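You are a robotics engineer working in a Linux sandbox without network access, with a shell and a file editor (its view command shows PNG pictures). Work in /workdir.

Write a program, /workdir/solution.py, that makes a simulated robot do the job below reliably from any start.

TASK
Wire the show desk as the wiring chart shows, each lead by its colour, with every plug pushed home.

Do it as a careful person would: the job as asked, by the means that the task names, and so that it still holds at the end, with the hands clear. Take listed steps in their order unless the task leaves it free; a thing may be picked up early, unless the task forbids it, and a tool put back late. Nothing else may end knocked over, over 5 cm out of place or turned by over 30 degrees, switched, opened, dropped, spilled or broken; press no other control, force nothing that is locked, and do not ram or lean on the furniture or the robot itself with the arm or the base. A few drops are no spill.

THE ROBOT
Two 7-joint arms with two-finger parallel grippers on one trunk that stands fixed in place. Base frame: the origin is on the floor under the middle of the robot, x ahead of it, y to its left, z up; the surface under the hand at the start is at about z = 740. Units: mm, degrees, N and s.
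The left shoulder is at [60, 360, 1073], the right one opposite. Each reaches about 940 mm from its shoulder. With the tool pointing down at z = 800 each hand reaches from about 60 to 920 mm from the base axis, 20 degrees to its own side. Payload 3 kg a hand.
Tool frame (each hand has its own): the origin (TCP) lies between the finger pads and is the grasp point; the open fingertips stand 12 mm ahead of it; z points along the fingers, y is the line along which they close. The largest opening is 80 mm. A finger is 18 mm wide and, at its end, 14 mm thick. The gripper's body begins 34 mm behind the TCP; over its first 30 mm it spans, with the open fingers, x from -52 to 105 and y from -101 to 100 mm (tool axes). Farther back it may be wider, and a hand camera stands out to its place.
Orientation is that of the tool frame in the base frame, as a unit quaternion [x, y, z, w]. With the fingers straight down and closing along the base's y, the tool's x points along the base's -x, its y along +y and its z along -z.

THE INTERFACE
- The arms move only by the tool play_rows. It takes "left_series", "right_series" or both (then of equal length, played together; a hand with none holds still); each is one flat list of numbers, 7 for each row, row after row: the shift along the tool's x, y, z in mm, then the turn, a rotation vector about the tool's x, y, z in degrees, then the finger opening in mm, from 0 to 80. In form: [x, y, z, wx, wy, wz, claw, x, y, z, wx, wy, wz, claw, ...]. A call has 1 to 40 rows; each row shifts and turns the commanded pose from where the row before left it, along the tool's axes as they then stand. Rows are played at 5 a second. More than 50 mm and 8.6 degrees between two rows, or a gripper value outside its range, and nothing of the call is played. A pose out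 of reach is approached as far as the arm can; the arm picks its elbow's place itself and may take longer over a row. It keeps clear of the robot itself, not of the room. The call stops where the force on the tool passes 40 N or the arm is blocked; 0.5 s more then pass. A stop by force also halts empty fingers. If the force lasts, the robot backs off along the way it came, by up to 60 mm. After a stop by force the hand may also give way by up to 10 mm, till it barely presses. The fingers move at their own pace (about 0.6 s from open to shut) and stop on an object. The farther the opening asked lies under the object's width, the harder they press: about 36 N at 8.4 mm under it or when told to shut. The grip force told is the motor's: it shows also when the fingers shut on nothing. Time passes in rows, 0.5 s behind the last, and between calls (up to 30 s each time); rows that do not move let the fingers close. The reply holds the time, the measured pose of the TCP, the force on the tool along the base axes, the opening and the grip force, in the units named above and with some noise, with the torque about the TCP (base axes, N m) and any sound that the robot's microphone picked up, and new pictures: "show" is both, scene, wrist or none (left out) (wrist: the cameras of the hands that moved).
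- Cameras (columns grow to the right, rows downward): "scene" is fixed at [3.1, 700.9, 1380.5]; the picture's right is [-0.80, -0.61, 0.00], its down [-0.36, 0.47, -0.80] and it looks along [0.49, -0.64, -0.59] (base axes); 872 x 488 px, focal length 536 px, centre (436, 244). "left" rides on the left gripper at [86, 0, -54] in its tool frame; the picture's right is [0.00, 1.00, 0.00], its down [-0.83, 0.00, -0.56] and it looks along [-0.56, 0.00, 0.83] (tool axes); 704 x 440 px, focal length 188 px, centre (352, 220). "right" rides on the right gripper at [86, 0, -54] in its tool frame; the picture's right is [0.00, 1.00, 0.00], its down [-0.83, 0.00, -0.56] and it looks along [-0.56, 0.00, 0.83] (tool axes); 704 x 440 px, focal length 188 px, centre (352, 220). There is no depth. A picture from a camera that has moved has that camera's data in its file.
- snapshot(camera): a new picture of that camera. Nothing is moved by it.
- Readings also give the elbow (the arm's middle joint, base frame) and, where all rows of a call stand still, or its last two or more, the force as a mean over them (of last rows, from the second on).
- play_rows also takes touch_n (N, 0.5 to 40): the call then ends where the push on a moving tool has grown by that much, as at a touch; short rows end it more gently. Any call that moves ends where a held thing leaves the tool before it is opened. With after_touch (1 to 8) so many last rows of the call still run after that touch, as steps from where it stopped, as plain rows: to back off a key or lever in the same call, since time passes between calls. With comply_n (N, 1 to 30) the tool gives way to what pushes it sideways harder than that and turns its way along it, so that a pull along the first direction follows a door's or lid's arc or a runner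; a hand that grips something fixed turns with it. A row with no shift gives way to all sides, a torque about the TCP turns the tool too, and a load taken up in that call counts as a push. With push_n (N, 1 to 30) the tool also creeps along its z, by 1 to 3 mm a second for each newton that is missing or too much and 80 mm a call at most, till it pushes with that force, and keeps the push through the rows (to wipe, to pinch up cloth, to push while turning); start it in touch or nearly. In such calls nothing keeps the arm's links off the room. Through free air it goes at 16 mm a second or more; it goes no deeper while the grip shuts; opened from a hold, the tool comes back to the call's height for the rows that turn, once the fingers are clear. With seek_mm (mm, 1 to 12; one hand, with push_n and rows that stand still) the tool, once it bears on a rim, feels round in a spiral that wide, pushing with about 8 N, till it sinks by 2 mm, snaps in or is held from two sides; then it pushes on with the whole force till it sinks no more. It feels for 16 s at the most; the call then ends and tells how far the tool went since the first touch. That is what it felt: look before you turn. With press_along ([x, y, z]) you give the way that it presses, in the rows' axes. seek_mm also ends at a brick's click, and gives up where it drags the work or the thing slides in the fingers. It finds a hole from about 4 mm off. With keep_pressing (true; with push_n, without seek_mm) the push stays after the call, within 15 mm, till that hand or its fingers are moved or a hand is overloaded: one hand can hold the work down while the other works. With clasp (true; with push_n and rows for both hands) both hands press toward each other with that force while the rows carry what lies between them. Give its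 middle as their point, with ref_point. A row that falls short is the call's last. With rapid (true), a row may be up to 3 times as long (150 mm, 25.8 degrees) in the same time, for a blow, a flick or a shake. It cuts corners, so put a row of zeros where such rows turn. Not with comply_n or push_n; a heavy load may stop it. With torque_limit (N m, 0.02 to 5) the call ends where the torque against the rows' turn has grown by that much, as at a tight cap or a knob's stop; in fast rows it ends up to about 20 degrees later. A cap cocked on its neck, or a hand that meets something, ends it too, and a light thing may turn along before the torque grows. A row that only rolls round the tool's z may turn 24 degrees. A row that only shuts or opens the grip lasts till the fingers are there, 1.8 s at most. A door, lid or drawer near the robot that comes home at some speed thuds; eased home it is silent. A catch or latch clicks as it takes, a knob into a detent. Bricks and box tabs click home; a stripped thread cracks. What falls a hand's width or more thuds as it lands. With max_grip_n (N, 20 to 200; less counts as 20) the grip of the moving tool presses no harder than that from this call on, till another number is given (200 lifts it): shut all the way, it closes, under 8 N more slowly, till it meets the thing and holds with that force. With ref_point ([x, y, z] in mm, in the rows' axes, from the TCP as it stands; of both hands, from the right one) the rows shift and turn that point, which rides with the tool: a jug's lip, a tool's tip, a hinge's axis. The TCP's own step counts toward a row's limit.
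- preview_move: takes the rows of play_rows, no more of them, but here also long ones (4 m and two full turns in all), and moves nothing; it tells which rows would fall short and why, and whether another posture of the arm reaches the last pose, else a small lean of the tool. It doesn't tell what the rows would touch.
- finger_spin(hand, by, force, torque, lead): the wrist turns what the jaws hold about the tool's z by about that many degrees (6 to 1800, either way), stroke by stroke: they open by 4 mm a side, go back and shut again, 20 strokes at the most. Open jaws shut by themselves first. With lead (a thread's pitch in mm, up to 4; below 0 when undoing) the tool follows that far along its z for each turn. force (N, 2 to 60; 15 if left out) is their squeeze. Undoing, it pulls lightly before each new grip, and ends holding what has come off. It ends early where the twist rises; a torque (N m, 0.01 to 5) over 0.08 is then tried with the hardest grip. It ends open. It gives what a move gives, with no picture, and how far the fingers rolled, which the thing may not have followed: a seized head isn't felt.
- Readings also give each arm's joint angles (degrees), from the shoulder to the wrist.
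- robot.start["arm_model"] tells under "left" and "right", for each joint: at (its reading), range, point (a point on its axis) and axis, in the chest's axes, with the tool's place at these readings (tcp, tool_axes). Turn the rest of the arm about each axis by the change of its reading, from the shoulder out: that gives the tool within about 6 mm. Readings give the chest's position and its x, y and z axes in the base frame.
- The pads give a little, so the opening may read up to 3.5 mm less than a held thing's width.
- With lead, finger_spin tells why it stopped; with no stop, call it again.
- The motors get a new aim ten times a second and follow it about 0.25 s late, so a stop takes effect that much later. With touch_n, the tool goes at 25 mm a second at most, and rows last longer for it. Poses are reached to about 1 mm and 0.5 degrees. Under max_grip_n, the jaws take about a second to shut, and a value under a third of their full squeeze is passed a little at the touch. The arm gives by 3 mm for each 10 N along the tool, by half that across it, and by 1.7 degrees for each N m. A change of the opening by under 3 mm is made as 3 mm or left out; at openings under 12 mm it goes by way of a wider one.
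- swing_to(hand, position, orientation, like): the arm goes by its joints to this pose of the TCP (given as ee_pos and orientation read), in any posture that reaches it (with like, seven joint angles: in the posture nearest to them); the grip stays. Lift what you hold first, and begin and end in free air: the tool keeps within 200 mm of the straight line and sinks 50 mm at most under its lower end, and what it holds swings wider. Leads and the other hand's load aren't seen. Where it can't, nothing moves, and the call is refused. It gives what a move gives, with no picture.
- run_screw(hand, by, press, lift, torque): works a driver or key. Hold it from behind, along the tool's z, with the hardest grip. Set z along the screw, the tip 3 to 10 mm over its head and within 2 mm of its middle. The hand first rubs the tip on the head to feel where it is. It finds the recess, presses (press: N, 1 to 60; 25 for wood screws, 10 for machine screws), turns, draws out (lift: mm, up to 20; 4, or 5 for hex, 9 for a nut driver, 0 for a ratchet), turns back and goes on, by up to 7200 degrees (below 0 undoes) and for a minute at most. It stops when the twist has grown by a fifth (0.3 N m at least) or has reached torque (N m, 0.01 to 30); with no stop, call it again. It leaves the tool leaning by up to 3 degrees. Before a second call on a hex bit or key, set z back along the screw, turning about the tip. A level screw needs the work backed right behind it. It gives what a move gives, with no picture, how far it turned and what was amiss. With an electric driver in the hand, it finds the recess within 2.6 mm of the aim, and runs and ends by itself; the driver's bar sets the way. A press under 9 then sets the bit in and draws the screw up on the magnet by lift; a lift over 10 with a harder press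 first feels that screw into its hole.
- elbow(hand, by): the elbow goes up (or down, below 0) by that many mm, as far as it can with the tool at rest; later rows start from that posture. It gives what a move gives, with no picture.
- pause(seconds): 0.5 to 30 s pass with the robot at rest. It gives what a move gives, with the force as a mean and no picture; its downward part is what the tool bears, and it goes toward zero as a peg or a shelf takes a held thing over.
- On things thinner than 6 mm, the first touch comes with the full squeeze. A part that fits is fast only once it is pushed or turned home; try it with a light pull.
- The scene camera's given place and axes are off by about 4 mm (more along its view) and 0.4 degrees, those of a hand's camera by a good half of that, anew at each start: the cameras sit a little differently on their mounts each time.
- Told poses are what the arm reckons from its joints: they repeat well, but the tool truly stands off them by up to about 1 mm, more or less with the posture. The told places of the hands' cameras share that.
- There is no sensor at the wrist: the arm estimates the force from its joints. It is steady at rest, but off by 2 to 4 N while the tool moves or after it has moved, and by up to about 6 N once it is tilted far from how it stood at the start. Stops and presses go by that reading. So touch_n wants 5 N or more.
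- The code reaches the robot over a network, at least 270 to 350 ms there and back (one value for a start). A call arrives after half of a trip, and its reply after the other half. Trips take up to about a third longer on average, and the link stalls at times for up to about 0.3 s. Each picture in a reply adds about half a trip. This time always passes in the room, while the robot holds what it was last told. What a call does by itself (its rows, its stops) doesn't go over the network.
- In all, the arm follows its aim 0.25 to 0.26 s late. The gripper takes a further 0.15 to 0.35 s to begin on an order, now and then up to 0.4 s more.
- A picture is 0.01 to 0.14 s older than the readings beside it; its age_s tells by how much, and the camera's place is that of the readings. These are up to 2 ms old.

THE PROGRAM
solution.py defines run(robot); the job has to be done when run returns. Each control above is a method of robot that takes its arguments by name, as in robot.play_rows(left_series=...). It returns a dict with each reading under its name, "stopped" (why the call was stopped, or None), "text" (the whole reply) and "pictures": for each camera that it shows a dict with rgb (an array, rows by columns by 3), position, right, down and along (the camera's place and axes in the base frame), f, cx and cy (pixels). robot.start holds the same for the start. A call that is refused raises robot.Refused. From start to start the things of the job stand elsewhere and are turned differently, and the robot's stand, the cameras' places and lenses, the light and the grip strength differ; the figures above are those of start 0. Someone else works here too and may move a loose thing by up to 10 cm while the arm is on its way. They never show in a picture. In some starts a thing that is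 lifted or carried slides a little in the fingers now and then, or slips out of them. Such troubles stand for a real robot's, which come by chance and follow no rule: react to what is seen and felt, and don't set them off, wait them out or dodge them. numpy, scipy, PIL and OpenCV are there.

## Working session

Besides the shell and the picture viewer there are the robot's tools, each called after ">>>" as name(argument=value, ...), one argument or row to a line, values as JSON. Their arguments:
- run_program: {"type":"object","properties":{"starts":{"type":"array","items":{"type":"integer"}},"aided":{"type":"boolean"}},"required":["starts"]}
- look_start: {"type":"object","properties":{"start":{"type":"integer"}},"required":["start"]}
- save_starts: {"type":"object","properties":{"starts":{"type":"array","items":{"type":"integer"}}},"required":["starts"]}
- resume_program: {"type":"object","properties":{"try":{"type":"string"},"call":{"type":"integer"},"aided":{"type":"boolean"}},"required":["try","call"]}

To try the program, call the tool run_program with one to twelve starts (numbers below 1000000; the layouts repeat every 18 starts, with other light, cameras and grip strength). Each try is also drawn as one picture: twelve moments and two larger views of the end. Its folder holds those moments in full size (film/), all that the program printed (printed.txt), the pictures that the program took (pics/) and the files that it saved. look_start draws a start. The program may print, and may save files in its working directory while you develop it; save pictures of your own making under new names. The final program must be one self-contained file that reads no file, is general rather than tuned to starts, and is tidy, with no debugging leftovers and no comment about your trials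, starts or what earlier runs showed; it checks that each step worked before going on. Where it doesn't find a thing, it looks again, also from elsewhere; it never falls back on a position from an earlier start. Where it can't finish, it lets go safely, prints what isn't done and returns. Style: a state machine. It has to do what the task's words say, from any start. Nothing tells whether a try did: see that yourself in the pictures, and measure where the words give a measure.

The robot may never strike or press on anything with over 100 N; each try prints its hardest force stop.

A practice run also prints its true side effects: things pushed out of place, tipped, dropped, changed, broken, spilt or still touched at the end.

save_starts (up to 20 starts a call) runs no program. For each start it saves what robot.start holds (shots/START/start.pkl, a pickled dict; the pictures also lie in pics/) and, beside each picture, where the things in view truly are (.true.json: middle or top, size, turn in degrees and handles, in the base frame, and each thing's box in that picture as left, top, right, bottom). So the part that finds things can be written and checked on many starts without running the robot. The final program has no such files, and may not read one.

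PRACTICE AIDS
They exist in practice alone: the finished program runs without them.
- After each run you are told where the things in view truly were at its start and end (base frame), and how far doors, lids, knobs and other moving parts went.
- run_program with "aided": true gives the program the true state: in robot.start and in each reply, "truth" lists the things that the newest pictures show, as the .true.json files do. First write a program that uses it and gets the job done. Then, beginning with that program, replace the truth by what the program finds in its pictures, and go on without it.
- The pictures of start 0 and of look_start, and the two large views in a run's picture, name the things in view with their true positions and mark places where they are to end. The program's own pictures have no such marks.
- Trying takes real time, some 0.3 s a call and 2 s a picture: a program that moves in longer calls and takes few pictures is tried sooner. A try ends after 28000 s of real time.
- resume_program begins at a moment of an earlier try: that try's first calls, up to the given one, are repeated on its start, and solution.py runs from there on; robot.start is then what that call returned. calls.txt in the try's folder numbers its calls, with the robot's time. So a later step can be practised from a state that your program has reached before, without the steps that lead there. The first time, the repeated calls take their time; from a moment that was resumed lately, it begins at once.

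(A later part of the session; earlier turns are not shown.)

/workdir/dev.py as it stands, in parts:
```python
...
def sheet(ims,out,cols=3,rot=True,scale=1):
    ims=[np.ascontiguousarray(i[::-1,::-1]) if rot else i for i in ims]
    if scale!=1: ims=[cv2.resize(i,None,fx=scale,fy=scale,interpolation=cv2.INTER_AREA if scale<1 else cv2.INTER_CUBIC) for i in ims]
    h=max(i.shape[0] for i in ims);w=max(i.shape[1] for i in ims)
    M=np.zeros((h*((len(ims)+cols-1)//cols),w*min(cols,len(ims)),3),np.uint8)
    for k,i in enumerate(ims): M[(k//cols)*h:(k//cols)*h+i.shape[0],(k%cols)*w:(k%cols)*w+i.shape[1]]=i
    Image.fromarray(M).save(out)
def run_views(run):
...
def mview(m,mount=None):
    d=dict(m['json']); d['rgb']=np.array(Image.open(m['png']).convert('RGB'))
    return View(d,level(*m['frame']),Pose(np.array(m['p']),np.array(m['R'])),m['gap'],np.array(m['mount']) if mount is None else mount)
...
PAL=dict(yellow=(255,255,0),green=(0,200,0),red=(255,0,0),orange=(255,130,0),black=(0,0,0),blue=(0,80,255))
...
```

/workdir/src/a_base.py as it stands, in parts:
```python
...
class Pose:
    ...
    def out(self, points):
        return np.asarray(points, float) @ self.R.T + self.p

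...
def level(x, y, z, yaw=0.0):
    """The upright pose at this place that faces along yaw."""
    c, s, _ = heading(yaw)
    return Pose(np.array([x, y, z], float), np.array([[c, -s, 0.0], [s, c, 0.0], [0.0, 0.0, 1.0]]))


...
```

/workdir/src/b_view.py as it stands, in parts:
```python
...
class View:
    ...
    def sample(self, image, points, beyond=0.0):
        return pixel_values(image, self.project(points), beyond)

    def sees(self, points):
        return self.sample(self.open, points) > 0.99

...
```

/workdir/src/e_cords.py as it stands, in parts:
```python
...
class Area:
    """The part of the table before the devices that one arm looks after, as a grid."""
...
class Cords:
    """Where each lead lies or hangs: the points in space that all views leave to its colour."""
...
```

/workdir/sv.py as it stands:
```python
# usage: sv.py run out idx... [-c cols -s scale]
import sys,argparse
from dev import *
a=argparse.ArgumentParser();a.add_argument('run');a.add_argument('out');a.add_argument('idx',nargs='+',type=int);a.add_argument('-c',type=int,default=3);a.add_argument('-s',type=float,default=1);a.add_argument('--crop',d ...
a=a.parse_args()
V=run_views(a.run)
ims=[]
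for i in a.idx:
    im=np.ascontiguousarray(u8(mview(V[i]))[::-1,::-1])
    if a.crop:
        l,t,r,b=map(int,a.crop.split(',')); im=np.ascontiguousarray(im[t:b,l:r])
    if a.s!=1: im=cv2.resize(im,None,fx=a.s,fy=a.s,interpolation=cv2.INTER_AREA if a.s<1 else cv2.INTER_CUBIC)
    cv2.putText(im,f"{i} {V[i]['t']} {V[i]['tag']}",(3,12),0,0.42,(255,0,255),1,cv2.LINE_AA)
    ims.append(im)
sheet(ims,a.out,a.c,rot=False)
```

```bash
cd /workdir && cut -c1-250 runs/006_start0/log.txt
```

```text
0 find_desk -> find_chart
6.2 find_chart {'yellow': (1, 0), 'green': (2, 1), 'red': (3, 2), 'orange': (4, 3), 'black': (5, 4), 'blue': (7, 5)} -> find_sockets
42.2 find_sockets [544.6   4.  740. ] 0.02 [-1.7  1.6 -7.4 -0.  -0.   0.1] [545.4   4.  740. ] -0.06 [-0.1 -0.4 -1.9  0.1  0.1  0.2] Ym135.7 Yd392.4 Gm97.7 Gd346.6 Rm59.6 Rd255.7 Om22.6 Od-168.9 Km-15.5 Kd-259.0 Bm-91.7 Bd-349.2 -> survey
50.2 survey v15 Om(-154,-42,6.4,-3,0.98) Od(-163,-103,6.7,-6,0.89) Km(-46,-104,7.2,-7,1.00) Kd(-48,-164,7.3,-6,1.00) Bm(-110,-291,7.6,27,0.96) Bd(-83,-345,7.3,27,0.94) |  cpu 2.3 -> choose
24.9 choose cpu 0.0 -> survey
62.8 survey v18 Ym(-77,188,6.7,-5,0.99) Yd(-72,248,6.4,-5,0.99) Gm(-97,349,6.8,-13,0.96) Gd(-82,408,6.2,-13,0.99) Rm(-88,53,8.1,-7,1.00) Rd(-81,112,8.0,-6,1.00) |  cpu 1.9 -> choose
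56.3 choose Kd try1 at [ -51.4 -163.5   14.3] yaw -6 tilt 8 gap 22 cost 0.00 | Ym:0.3 Yd:0.3 Gm:X Gd:X Rm:X Om:0.3 Od:0.3 cpu 0.1 -> pick
     fit hover [-1.   0.3  0. ] [ 0.  -0.5  0.5] m 0.88 v 21
77.2 pick tcp [ -51.  -163.9   14.5] yaw -5.6 tilt 8.0 gap 11.6 -> lift
     fit hand [-0.   0.4 -0.9] [0.  0.3 0.3] m 1.00 v 22
     fit hand [-0.   0.2  0.8] [ 0. -3. -0.] m 0.70 v 23
     ! 91.3 [ -15.3 -258.8   40.2] F [-1.7, 0.4, 2.3] gap 11.6 ['the right : [6.8, 0.2, 0.4]', 'heard: snap', 'stopped in row 10 (right hand): sank; ']
91.3 push tcp [ -15.3 -258.8   40.2] yaw 0.1 tilt 3.3 gap 11.6 standoff -0.6 -> let_go
100.5 survey v24 Om(-154,-42,6.1,-3,0.99) Od(-161,-122,6.5,-7,0.94) Km(-43,-103,6.7,-10,1.00) Kd= Bm(-110,-291,6.9,27,0.96) Bd(-83,-345,6.3,27,0.94) | bla-0.2/0.97/0.91 cpu 1.9 -> choose
100.5 choose Od try1 at [-164.  -121.9   18.5] yaw -7 tilt 8 gap 26 cost 0.30 | Ym:0.3 Yd:0.3 Gm:X Gd:X Rm:X Om:0.3 Od:0.3 cpu 0.1 -> pick
     fit hover [-0.5  0.1 -0.1] [0.  0.8 1.4] m 0.98 v 27
110.4 pick tcp [-163.8 -122.2   18.5] yaw -7.4 tilt 7.9 gap 15.8 -> lift
     fit hand [ 0.2  0.2 -1.3] [-0.5  2.   0.4] m 0.98 v 28
     fit hand [0.2 0.3 0.2] [ 0.1 -0.4 -0.5] m 0.97 v 29
     ! 123.6 [ -16.7 -169.    45. ] F [-3.9, 0.4, 5.3] gap 15.8 ['the right : [7.4, 0.4, 0.4]', 'heard: snap', 'stopped in row 10 (right hand): sank; ']
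123.6 push tcp [ -16.7 -169.    45. ] yaw -0.1 tilt 6.1 gap 15.8 standoff -0.1 -> let_go
133.3 survey v30 Om(-144,-34,5.8,50,1.00) Od= Km(-41,-103,6.8,30,1.00) Kd= Bm(-110,-292,6.8,27,0.96) Bd(-83,-345,6.3,27,0.95) | ora-0.7/1.00/1.00 bla-0.3/0.98/0.94 cpu 1.7 -> choose
133.3 choose Om try1 at [-145.5  -36.3   14.3] yaw 50 tilt 8 gap 26 cost 0.00 | Ym:0.3 Yd:0.3 Gm:X Gd:X Rm:X Km:0.3 Bm:0.1 cpu 0.1 -> pick
     fit hover [-0.6 -0.3 -0.1] [-0.1  1.2  0.1] m 1.00 v 33
144.2 pick tcp [-145.6  -36.1   14.4] yaw 49.8 tilt 7.9 gap 16.0 -> lift
     fit hand [-0.   0.4 -0.3] [-0.2  2.4  0.2] m 0.95 v 34
     fit hand [ 0.  -0.4 -0.4] [-0.2 -0.1 -0.6] m 0.97 v 35
     ! 157.5 [-17.5  22.   41.9] F [1.1, 2.0, 0.3] gap 16.0 ['the right : [8.3, -0.3, 0.7]', 'heard: snap', 'stopped in row 10 (right hand): sank; ']
157.5 push tcp [-17.5  22.   41.9] yaw 0.1 tilt 7.7 gap 16.0 standoff 0.5 -> let_go
166.9 survey v36 Om= Od= Km(-41,-102,6.7,30,1.00) Kd= Bm(-111,-291,6.8,27,0.96) Bd(-83,-345,6.4,27,0.94) | ora-0.9/1.00/1.00 ora-0.7/1.00/1.00 bla-0.3/0.97/0.93 cpu 1.6 -> choose
166.9 choose Km try1 at [ -43.4 -103.5   14.3] yaw 12 tilt 8 gap 29 cost 0.30 | Ym:0.3 Yd:0.3 Gm:X Gd:X Rm:X Km:0.3 Bm:0.1 cpu 0.1 -> pick
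     fit hover [-0.8 -0.2  0.1] [ 0.  -1.4 -0.4] m 0.95 v 39
177.1 pick tcp [ -43.7 -103.7   15. ] yaw 11.6 tilt 8.0 gap 11.6 -> lift
     fit hand [-0.2  0.2  2.3] [  0.  -23.1  -0.2] m 1.00 v 40
181.0 carry -> lay_down
187.6 lay_down tcp [ -72.2 -102.2   14.9] yaw -0.2 tilt 7.8 gap 11.6 -> let_go
197.0 survey v41 Om= Od= Km(-67,-98,6.5,32,1.00) Kd= Bm(-110,-292,6.7,27,0.96) Bd(-83,-345,6.4,27,0.93) | ora-0.6/1.00/1.00 ora-0.4/1.00/1.00 bla-0.8/0.19/0.06 bla-0.2/0.97/0.93 cpu 1.4 -> choose
197.0 choose Bd try1 at [ -85.6 -346.5   14.3] yaw 27 tilt 8 gap 30 cost 0.00 | Ym:0.3 Yd:0.3 Gm:X Gd:X Rm:X Km:0.1 Bm:0.1 cpu 0.1 -> pick
     fit hover [ 0.5 -0.3 -0. ] [-0.5  0.2  0.4] m 1.00 v 44
206.8 pick tcp [ -85.4 -347.1   14. ] yaw 27.4 tilt 7.8 gap 20.0 -> lift
     fit hand [ 0.2  0.6 -0.1] [-0.1  1.1  0.1] m 0.97 v 45
     fit hand [-0.   0.1 -0.1] [ 0.  -0.5  0.2] m 0.91 v 46
     ! 219.7 [ -17.  -349.1   40.3] F [0.4, 0.4, -1.0] gap 20.0 ['the right : [7.1, 0.6, 0.4]', 'heard: snap', 'stopped in row 10 (right hand): sank; ']
219.7 push tcp [ -17.  -349.1   40.3] yaw -0.1 tilt 7.0 gap 20.0 standoff -0.1 -> let_go
230.8 survey v47 Om= Od= Km(-68,-98,7.2,32,1.00) Kd= Bm(-110,-291,7.4,26,0.96) Bd= | ora-0.7/1.00/1.00 ora-0.7/1.00/1.00 bla-9.6/0.18/0.18 bla-0.3/0.98/0.94 blu-0.4/1.00/1.00 cpu 1.8 -> choose
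230.8 choose Km try2 at [-70.1 -99.9  14.8] yaw 32 tilt 12 gap 22 cost 0.05 | Ym:0.3 Yd:0.3 Gm:X Gd:X Rm:X Km:0.1 Bm:0.1 cpu 0.1 -> pick
     fit hover [-0.2 -0.4  0. ] [-0.  -0.3  0.2] m 1.00 v 50
241.0 pick tcp [ -70.6 -100.3   15.5] yaw 31.7 tilt 11.9 gap 11.6 -> lift
     fit hand [-0.1  0.3  2.3] [ -0.  -12.7   0.3] m 0.78 v 51
     fit hand [-0.2  1.6 -5.7] [-0.  -2.7 -6. ] m 0.57 v 52
247.7 line_up -> lay_down
     ! 254.8 [-73.1 -98.4  16.7] F [0.3, 0.4, 2.0] gap 11.6 ["stopped in row 6 (right hand): the force on the tool changed by as much as was asked; the commanded pose now lies on the row's lin"]
254.8 lay_down tcp [-73.1 -98.4  16.7] yaw -0.2 tilt 7.7 gap 11.6 -> let_go
265.0 survey v53 Om= Od= Km(-60,-96,6.8,32,1.00) Kd= Bm(-110,-291,6.9,26,0.96) Bd= | ora-0.5/1.00/1.00 ora-0.5/1.00/1.00 bla-1.6/0.21/0.07 bla-0.2/0.96/0.91 blu-0.2/1.00/1.00 cpu 1.7 -> choose
265.0 choose Km try3 at [-62.3 -98.   14.8] yaw 26 tilt 12 gap 24 cost 0.15 | Ym:0.3 Yd:0.3 Gm:X Gd:X Rm:X Km:0.2 Bm:0.1 cpu 0.1 -> pick
     fit hover [-0.4 -0.3  0. ] [-0.  -0.3  0.3] m 1.00 v 56
275.4 pick tcp [-62.8 -97.9  15.7] yaw 26.7 tilt 12.2 gap 11.6 -> lift
     fit hand [-0.1  0.2  2.4] [ -0.  -15.    0.6] m 1.00 v 57
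280.0 carry -> lay_down
     ! 285.8 [-73.2 -96.4  16.6] F [-1.1, -1.4, 1.9] gap 11.6 ["stopped in row 6 (right hand): the force on the tool changed by as much as was asked; the commanded pose now lies on the row's lin"]
285.8 lay_down tcp [-73.2 -96.4  16.6] yaw 0.3 tilt 8.3 gap 11.6 -> let_go
295.3 survey v58 Om= Od= Km(-70,-96,7.1,27,1.00) Kd= Bm(-110,-291,7.3,26,0.96) Bd= | ora-0.5/1.00/1.00 ora-0.4/1.00/1.00 bla-10.8/0.07/0.16 bla-0.1/0.96/0.94 blu-0.1/1.00/1.00 cpu 1.5 -> choose
295.3 choose Km try4 at [-72.3 -97.3  14.3] yaw 27 tilt 8 gap 22 cost 0.00 | Ym:0.3 Yd:0.3 Gm:X Gd:X Rm:X Bm:0.1 cpu 0.1 -> pick
     fit hover [-0.3 -0.2  0. ] [ 0.  -0.3  0.4] m 1.00 v 61
305.4 pick tcp [-72.4 -97.3  14.5] yaw 26.5 tilt 8.1 gap 11.6 -> lift
     fit hand [-0.1  0.3  2.4] [ -0.  -17.9   0.1] m 0.82 v 62
309.2 carry -> lay_down
315.9 lay_down tcp [-73.3 -96.2  15.1] yaw -0.1 tilt 8.0 gap 11.6 -> let_go
327.4 survey v63 Om= Od= Km(-68,-95,7.2,26,1.00) Kd= Bm(-110,-291,7.4,26,0.96) Bd= | ora-0.5/1.00/1.00 ora-0.4/1.00/1.00 bla-0.3/0.09/0.04 bla-0.1/0.97/0.99 blu-0.0/1.00/1.00 cpu 1.6 -> choose
327.4 choose Km try5 at [-70.6 -96.8  14.3] yaw 26 tilt 8 gap 22 cost 0.00 | Ym:0.3 Yd:0.3 Gm:X Gd:X Rm:X cpu 0.1 -> pick
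     fit hover [-0.2 -0.2 -0. ] [ 0.  -0.2  0.2] m 1.00 v 66
337.8 pick tcp [-70.1 -96.6  13.9] yaw 26.0 tilt 8.0 gap 11.6 -> lift
     fit hand [0. 0. 0.] [0. 0. 0.] m 0.00 v 67
341.6 carry -> lay_down
347.5 lay_down tcp [-73.7 -95.2  15.2] yaw -0.0 tilt 8.1 gap 11.6 -> let_go
358.1 survey v68 Om= Od= Km(-62,-95,7.5,34,1.00) Kd= Bm(-110,-291,7.4,26,0.97) Bd= | ora-0.8/1.00/1.00 ora-0.7/1.00/1.00 bla-1.7/0.14/0.02 bla-0.2/0.97/0.97 blu-0.4/1.00/1.00 cpu 1.6 -> choose
358.1 choose Km try6 at [-65.  -96.5  14.8] yaw 28 tilt 12 gap 24 cost 0.15 | Ym:0.3 Yd:0.3 Gm:X Gd:X Rm:X Km:0.2 Bm:0.1 cpu 0.1 -> pick
     fit hover [-0.3  0.2  0. ] [-0.  -0.3  0.3] m 1.00 v 71
368.4 pick tcp [-65.  -96.7  14.6] yaw 27.9 tilt 12.0 gap 11.6 -> lift
     fit hand [-0.1  0.2  1.3] [-0.  -7.7 -0.2] m 0.78 v 72
     fit hand [-0.1 -0.   0. ] [ 0.  -3.   0.1] m 0.56 v 73
375.3 line_up -> lay_down
     ! 382.5 [-71.7 -93.8  15.8] F [2.0, -0.2, 2.3] gap 11.6 ["stopped in row 6 (right hand): the force on the tool changed by as much as was asked; the commanded pose now lies on the row's lin"]
382.5 lay_down tcp [-71.7 -93.8  15.8] yaw -0.1 tilt 8.1 gap 11.6 -> let_go
392.2 survey v74 Om= Od= Km(-67,-92,7.0,30,1.00) Kd= Bm(-110,-291,7.2,26,0.96) Bd= | ora-0.6/1.00/1.00 ora-0.6/1.00/1.00 bla-5.4/0.10/0.10 bla-0.3/0.97/0.95 blu-0.3/1.00/1.00 cpu 1.8 -> choose
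68.1 choose cpu 0.3 -> survey
403.3 survey v77 Ym(-76,188,6.4,-4,1.00) Yd(-71,248,6.3,-5,1.00) Gm(-97,349,6.8,-14,0.97) Gd(-82,408,6.2,-13,1.00) Rm(-88,52,7.7,-7,1.00) Rd(-81,112,7.7,-7,1.00) |  cpu 2.0 -> choose
403.3 choose Rm try1 at [-90.6  52.7  14.3] yaw -7 tilt 8 gap 24 cost 0.00 | Ym:0.3 Yd:0.3 Gm:0.3 Gd:0.3 Rd:0.6 Bm:0.1 cpu 0.1 -> pick
     fit hover [0.2 0.5 0. ] [-0.  -0.4  0.8] m 1.00 v 80
413.2 pick tcp [-90.5  52.9  14.5] yaw -6.7 tilt 7.8 gap 13.6 -> lift
     fit hand [-0.  0.  0.] [-0.   1.6  0.3] m 0.99 v 81
     fit hand [-0.2  0.   0. ] [-0.  -0.5 -0.2] m 0.96 v 82
     ! 428.1 [-14.7  59.8  39.1] F [0.2, 0.3, -0.7] gap 13.6 ['the left : [21.9, 0.0, 1.6]', 'heard: snap', 'stopped in row 10 (left hand): sank; ']
428.1 push tcp [-14.7  59.8  39.1] yaw -0.2 tilt 5.2 gap 13.6 standoff -1.7 -> let_go
438.6 survey v83 Ym(-76,188,6.8,-4,0.99) Yd(-72,247,6.6,-5,0.99) Gm(-97,349,7.1,-13,0.98) Gd(-82,408,6.6,-13,0.99) Rm= Rd(-63,123,8.3,7,1.00) | red+0.3/1.00/1.00 cpu 1.6 -> choose
438.6 choose Ym try1 at [-79.5 188.   14.3] yaw -4 tilt 8 gap 30 cost 0.00 | Yd:0.1 Gm:0.3 Gd:X Rd:X Bm:0.1 cpu 0.0 -> pick
     fit hover [-0.9  0.3 -0. ] [-0.3  0.5  0.2] m 0.99 v 86
448.3 pick tcp [-79.2 188.1  14.5] yaw -4.4 tilt 7.9 gap 20.0 -> lift
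     fit hand [ 0.  -0.1 -0. ] [-0.2  0.7  0. ] m 0.87 v 87
     fit hand [-0.5  0.1 -0.5] [ 0.7  0.8 -0.6] m 0.95 v 88
     ! 461.0 [-16.4 136.   40.4] F [1.4, -2.0, -1.8] gap 20.0 ['the left : [6.6, 0.1, 0.4]', 'heard: snap', 'stopped in row 10 (left hand): sank; ']
461.0 push tcp [-16.4 136.   40.4] yaw 0.1 tilt 10.0 gap 20.0 standoff -0.1 -> let_go
472.4 survey v89 Ym= Yd(-69,248,6.4,13,1.00) Gm(-97,349,6.9,-14,0.97) Gd(-82,408,6.5,-13,0.99) Rm= Rd(-63,123,8.0,7,1.00) | yel+0.2/0.99/1.00 red+0.5/1.00/1.00 cpu 1.6 -> choose
472.4 choose Gd try1 at [-84.5 408.3  18.5] yaw -13 tilt 8 gap 25 cost 0.30 | Gm:0.3 Gd:0.3 Rd:X Bm:0.1 cpu 0.1 -> pick
     fit hover [ 0.7 -0.4 -0. ] [ 0.3 -0.  -1.3] m 1.00 v 92
481.8 pick tcp [-84.4 408.7  18.5] yaw -12.9 tilt 8.0 gap 15.2 -> lift
     fit hand [ 0.2 -0.1  0.9] [-0.2  1.   0.5] m 0.87 v 93
     fit hand [-0.1 -0.3 -0.3] [-0.2 -0.6 -0.1] m 0.90 v 94
     ! 494.4 [-16.7 347.   43.6] F [-1.3, -0.7, -0.4] gap 15.2 ['the left : [9.4, 0.0, 0.7]', 'heard: snap', 'stopped in row 10 (left hand): sank; ']
494.4 push tcp [-16.7 347.   43.6] yaw -0.1 tilt 8.7 gap 15.2 standoff -0.5 -> let_go
504.9 survey v95 Ym= Yd(-69,248,6.1,13,1.00) Gm(-61,327,6.8,9,1.00) Gd= Rm= Rd(-63,123,7.8,7,1.00) | yel+0.2/0.99/1.00 gre+0.5/1.00/1.00 red+0.4/1.00/1.00 cpu 1.5 -> choose
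504.9 choose Gm try1 at [-63.5 327.   18.5] yaw 9 tilt 8 gap 25 cost 0.30 | Gm:0.3 Rd:X Bm:0.1 cpu 0.0 -> pick
     fit hover [ 0.8  0.5 -0. ] [-0.4  0.8  0.3] m 0.95 v 98
514.8 pick tcp [-63.5 326.1  19.3] yaw 8.7 tilt 8.0 gap 15.0 -> lift
     fit hand [ 1.2 -0.2  3.3] [-0.   2.8  0.2] m 0.94 v 99
     fit hand [ 0.4 -0.1 -0.5] [-1.2 -0.5 -0.1] m 0.91 v 100
     ! 531.4 [-21.3  98.3  43.6] F [-3.2, -1.7, 0.4] gap 15.2 ['the left : [12.8, 0.6, 2.6]', 'heard: snap', 'stopped in row 10 (left hand): sank; ']
531.4 push tcp [-21.3  98.3  43.6] yaw -0.4 tilt 6.1 gap 15.2 standoff 2.9 -> let_go
540.7 survey v101 Ym= Yd(-69,248,6.4,13,1.00) Gm= Gd= Rm= Rd(-63,123,8.1,7,1.00) | yel+0.1/0.99/1.00 gre-0.1/1.00/1.00 gre+0.1/1.00/1.00 red+0.2/1.00/1.00 cpu 1.5 -> choose
540.7 choose Yd try1 at [-71.7 247.   14.3] yaw 13 tilt 8 gap 30 cost 0.00 | Rd:X Bm:0.1 cpu 0.0 -> pick
     fit hover [-0.5  0.3 -0. ] [ 0.2  1.9 -0.3] m 1.00 v 104
550.0 pick tcp [-71.3 247.4  14.2] yaw 13.4 tilt 8.1 gap 20.0 -> lift
     fit hand [0.1 0.1 0.2] [-0.5 -0.4  0.1] m 0.91 v 105
     fit hand [-0.4 -0.3 -1. ] [ 0.5  0.  -0.9] m 0.98 v 106
     ! 563.8 [-16.3 392.7  40.5] F [-2.0, -1.9, -0.3] gap 20.0 ['the left : [6.1, 0.2, 0.5]', 'heard: snap', 'stopped in row 10 (left hand): sank; ']
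563.8 push tcp [-16.3 392.7  40.5] yaw 0.6 tilt 8.4 gap 20.0 standoff 0.0 -> let_go
574.2 survey v107 Ym= Yd= Gm= Gd= Rm= Rd(-63,123,8.2,7,1.00) | yel+0.0/0.99/1.00 yel+0.8/1.00/1.00 gre-0.0/1.00/1.00 gre+0.2/1.00/1.00 red+0.2/1.00/1.00 cpu 1.2 -> choose
574.2 choose Rd try1 at [-121.   114.8   14.3] yaw 7 tilt 8 gap 14 cost 0.42 TUG to [-229.9   99.1   21.3] | Rd:X Bm:0.1 cpu 0.4 -> tug
588.8 tug tcp [-229.6   99.7   17.4] yaw 7.2 tilt 7.8 gap 2.4 -> let_go
599.5 survey v110 Ym= Yd= Gm= Gd= Rm= Rd(-186,158,7.0,65,0.98) | yel+0.2/0.99/1.00 yel+0.8/1.00/1.00 gre+0.1/1.00/1.00 gre+0.3/1.00/1.00 red+0.3/1.00/1.00 red+0.0/0.00/0.00 cpu 1.3 -> choose
599.5 choose Rd try2 at [-187.4  155.3   14.3] yaw 65 tilt 8 gap 24 cost 0.00 | Bm:0.1 cpu 0.0 -> pick
     fit hover [ 1.7 -0.2 -0. ] [ 0.  -0.1  0.4] m 1.00 v 113
611.3 pick tcp [-187.3  155.2   14.1] yaw 65.3 tilt 8.0 gap 13.6 -> lift
     fit hand [ 0.1 -0.2  0.6] [-0.   1.8  0.4] m 0.99 v 114
     fit hand [ 0.   0.3 -0.1] [-0.1 -0.5  0.2] m 0.98 v 115
     ! 627.5 [-16.2 256.   38.7] F [-0.7, -0.2, 0.7] gap 13.6 ['the left : [18.8, -0.2, 0.4]', 'heard: snap', 'stopped in row 10 (left hand): sank; ']
627.5 push tcp [-16.2 256.   38.7] yaw -0.1 tilt 7.1 gap 13.6 standoff -0.9 -> let_go
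637.5 survey v116 Ym= Yd= Gm= Gd= Rm= Rd= | yel+0.2/0.99/1.00 yel+0.7/1.00/1.00 gre+0.0/0.99/1.00 gre+0.2/1.00/1.00 red+0.3/1.00/1.00 red+0.7/1.00/1.00 cpu 1.0 -> choose
396.5 choose cpu 0.0 -> survey
648.1 survey v119 Om= Od= Km(-66,-91,7.4,30,1.00) Kd= Bm(-110,-291,7.1,26,0.96) Bd= | ora-0.9/0.99/1.00 ora-0.6/1.00/1.00 bla-11.9/0.15/0.33 bla-0.3/0.96/0.96 blu-0.3/1.00/1.00 cpu 1.6 -> choose
648.1 choose Km try7 at [-69.  -92.9  14.3] yaw 30 tilt 8 gap 22 cost 0.00 | Bm:0.1 cpu 0.0 -> pick
     fit hover [-0.6 -0.3  0. ] [ 0.  -0.4  0.5] m 0.99 v 122
657.8 pick tcp [-68.9 -94.   13.7] yaw 30.0 tilt 8.2 gap 11.6 -> lift
     fit hand [-0.1  0.1  2. ] [ -0.  -15.4   0.4] m 0.75 v 123
661.6 carry -> lay_down
667.2 lay_down tcp [-72.9 -91.7  14. ] yaw 0.0 tilt 8.0 gap 11.6 -> let_go
677.8 survey v124 Om= Od= Km(-59,-90,7.1,34,1.00) Kd= Bm(-110,-291,7.3,26,0.96) Bd= | ora-0.6/1.00/1.00 ora-0.6/1.00/1.00 bla-0.9/0.18/0.27 bla-0.0/0.97/0.94 blu-0.2/1.00/1.00 cpu 1.6 -> choose
677.8 choose Km try8 at [-61.2 -91.9  14.3] yaw 22 tilt 8 gap 26 cost 0.20 | Km:0.2 Bm:0.1 cpu 0.0 -> pick
     fit hover [-0.1 -0.   0. ] [-0.  -0.3  0.2] m 1.00 v 127
688.1 pick tcp [-61.3 -92.   14. ] yaw 21.9 tilt 8.2 gap 11.6 -> lift
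     fit hand [-0.1  0.1  2.3] [  0.  -19.5  -0.3] m 0.75 v 128
692.1 carry -> lay_down
697.7 lay_down tcp [-73.3 -90.   14.2] yaw -0.1 tilt 7.9 gap 11.6 -> let_go
708.5 survey v129 Om= Od= Km(-60,-88,7.4,34,1.00) Kd= Bm(-110,-291,7.3,26,0.96) Bd= | ora-0.9/1.00/1.00 ora-0.7/1.00/1.00 bla-11.1/0.15/0.39 bla-0.2/0.96/0.96 blu-0.3/1.00/1.00 cpu 1.6 -> choose
708.5 choose Bm try1 at [-116.5 -294.2   14.4] yaw 26 tilt 8 gap 30 cost 0.10 | Bm:0.1 cpu 0.0 -> pick
     fit hover [-0.6 -0.4 -0.1] [0.5 0.3 0. ] m 1.00 v 132
717.9 pick tcp [-116.7 -294.2   14.8] yaw 26.0 tilt 8.0 gap 20.0 -> lift
     fit hand [ 0.6  0.5 -0.8] [0.1 0.3 0.5] m 0.97 v 133
     fit hand [ 0.2  0.  -0.3] [-0.5 -0.1 -0.3] m 0.96 v 134
     ! 736.5 [-21.8 -91.6  41.6] F [-0.4, -0.4, 3.2] gap 20.0 ['the right : [6.9, -0.1, 0.8]', 'heard: snap', 'stopped in row 10 (right hand): sank; ']
736.5 push tcp [-21.8 -91.6  41.6] yaw 0.1 tilt 6.3 gap 20.0 standoff 0.0 -> let_go
746.1 survey v135 Om= Od= Km(-60,-88,7.5,33,1.00) Kd= Bm= Bd= | ora-0.6/0.98/1.00 ora-0.6/1.00/1.00 bla-10.9/0.18/0.41 bla-0.1/0.97/0.94 blu-0.7/1.00/1.00 blu-0.2/1.00/1.00 cpu 1.4 -> choose
641.7 choose cpu 0.0 -> survey
756.3 survey v138 Ym= Yd= Gm= Gd= Rm= Rd= | yel+0.0/0.99/1.00 yel+0.5/1.00/1.00 gre+0.1/1.00/1.00 gre-0.0/1.00/1.00 red+0.2/1.00/1.00 red+0.4/1.00/1.00 cpu 1.0 -> choose
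756.3 choose cpu 0.0 -> finish
761.1 finish -> None
END ['Km']
```

```bash
cd /workdir && python3 sv.py 006_start0 v/a.png 22 23 40 51 52 57 62 67 72 73 123 128 -c 4 -s 2 --crop 252,100,452,300; python3 - <<'E'
import os; os.chdir('/workdir')
from dev import *
V=run_views('006_start0')
for i in (22,23,40,51,52,57,62,67,72,73,123,128):
    m=V[i]; p=level(*m['frame']).out(m['p'])
    t=min([t for t in m['truth'] if 'black' in t['name']],key=lambda t:np.linalg.norm(np.array(t['centre'])-p))
    print(i,p,np.array(t['centre'])-p,t['yaw'],t['tilt'])
E
```

```text
22 [ 513.9 -254.5  814.2] [ 2.1  0.5 -8.2] -90.0 90
23 [ 513.  -255.3  780.1] [ 3.   0.3 -8.1] -90.0 91
40 [512.3 -11.9 814.7] [ 1.7 -0.1 -8.7] -90.0 90
51 [511.8 -11.4 814.9] [ 3.2  0.4 -8.9] -90.0 90
52 [513.5 -12.3 778.2] [ 1.5  0.3 -9.2] -89.0 77
57 [511.3 -11.9 814.8] [ 2.7 -0.1 -9.8] -90.0 90
62 [512.  -12.1 815.4] [ 2.   0.1 -8.4] -90.0 90
67 [512.3 -11.7 816. ] [ 1.7  0.7 -7. ] -90.0 90
72 [513.3 -10.3 815.5] [ 2.7  0.3 -8.5] -90.0 89
73 [514.3 -11.1 779.1] [ 1.7  0.1 -9.1] -90.0 82
123 [512.4 -11.  814.3] [ 2.6  0.  -7.3] -90.0 90
128 [512.  -10.7 814.3] [ 3.  -0.3 -8.3] -90.0 90
```

View /workdir/v/a.png

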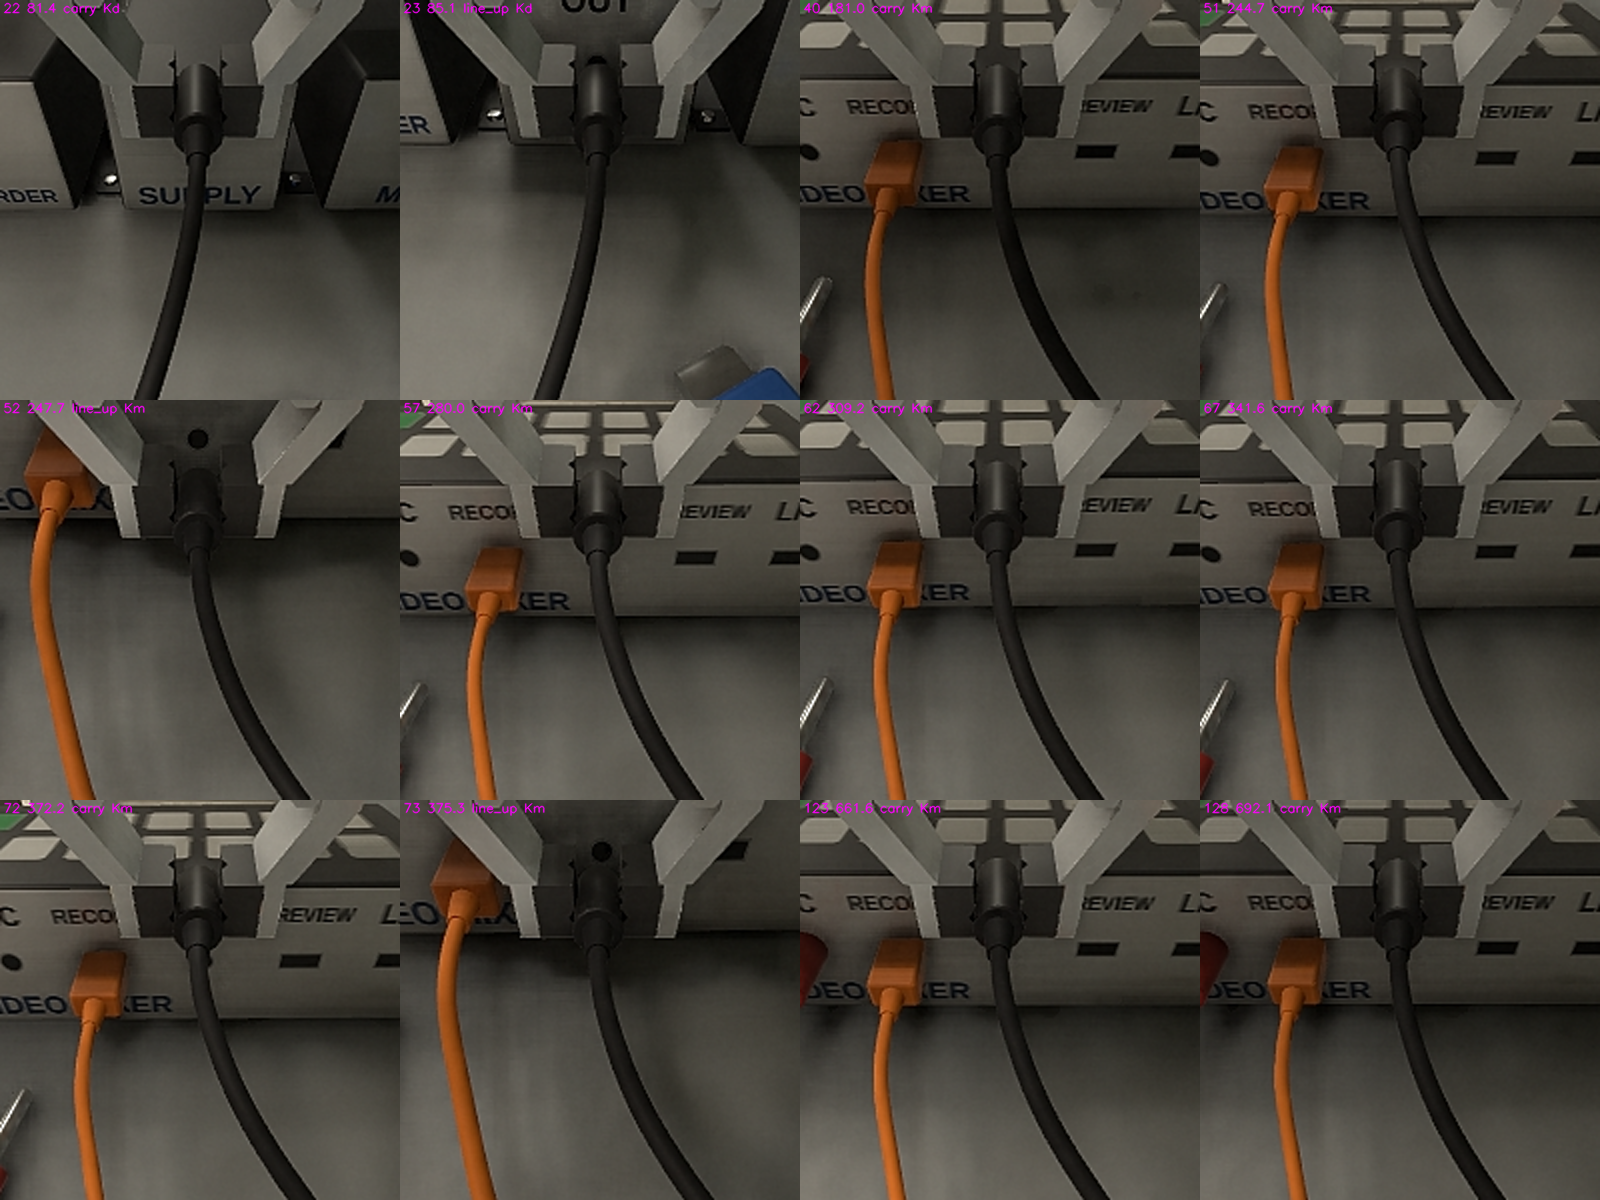

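```bash
cd /workdir && cat >> dev.py <<'E'
def ortho(views,area,z=2.2,s=2):
    xs=np.arange(10,-330,-1./s);ys=np.arange(area.ys[-1],area.ys[0],-1./s)
    P=np.stack(np.broadcast_arrays(xs[:,None],ys,z),-1)
    best=np.zeros(P.shape[:2]+(3,),np.float32);bd=np.full(P.shape[:2],1e9)
    for v in views:
        d=np.hypot(*(P-v.camera.p)[...,:2].transpose(2,0,1))+1e4*~v.sees(P); k=d<bd
        best[k]=v.sample(v.rgb,P)[k]; bd[k]=d[k]
    f=lambda p:np.stack([(ys[0]-np.asarray(p)[...,1])*s,(xs[0]-np.asarray(p)[...,0])*s],-1)
    return np.ascontiguousarray(np.clip(best*1.15,0,255).astype(np.uint8)),f
def cords_im(views,side,s=1.5):
    A=Area(side);C=Cords(views,A);im,f=ortho(views,A,s=s); im2=np.full_like(im,225)
    for c,P in C.points.items():
        for p,q in zip(P,f(P)):
            col=np.array(PAL[c],float); 
            if p[2]>8: col=col*.45+np.array([255,0,255])*.55 if c=='black' else col*.55
            cv2.rectangle(im2,(int(q[0])-1,int(q[1])-1),(int(q[0])+1,int(q[1])+1),col.tolist(),-1)
    return im,im2,C,f
E
cat > cm.py <<'E'
from dev import *
ims=[]
for a in sys.argv[2:]:
    run,i=a.split(':');i=int(i);V=run_views(run);views=[mview(m) for m in V[i:i+3]]
    im,im2,C,f=cords_im(views,1 if V[i]['hand']=='left' else -1,1.2); cv2.putText(im,a,(3,12),0,.45,(255,0,255),1); ims+=[im,im2]
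sheet(ims,sys.argv[1],2,rot=False)
E
python3 cm.py v/a.png 006_start0:18 006_start0:107 006_start0:36
```

```text
(no output)
```

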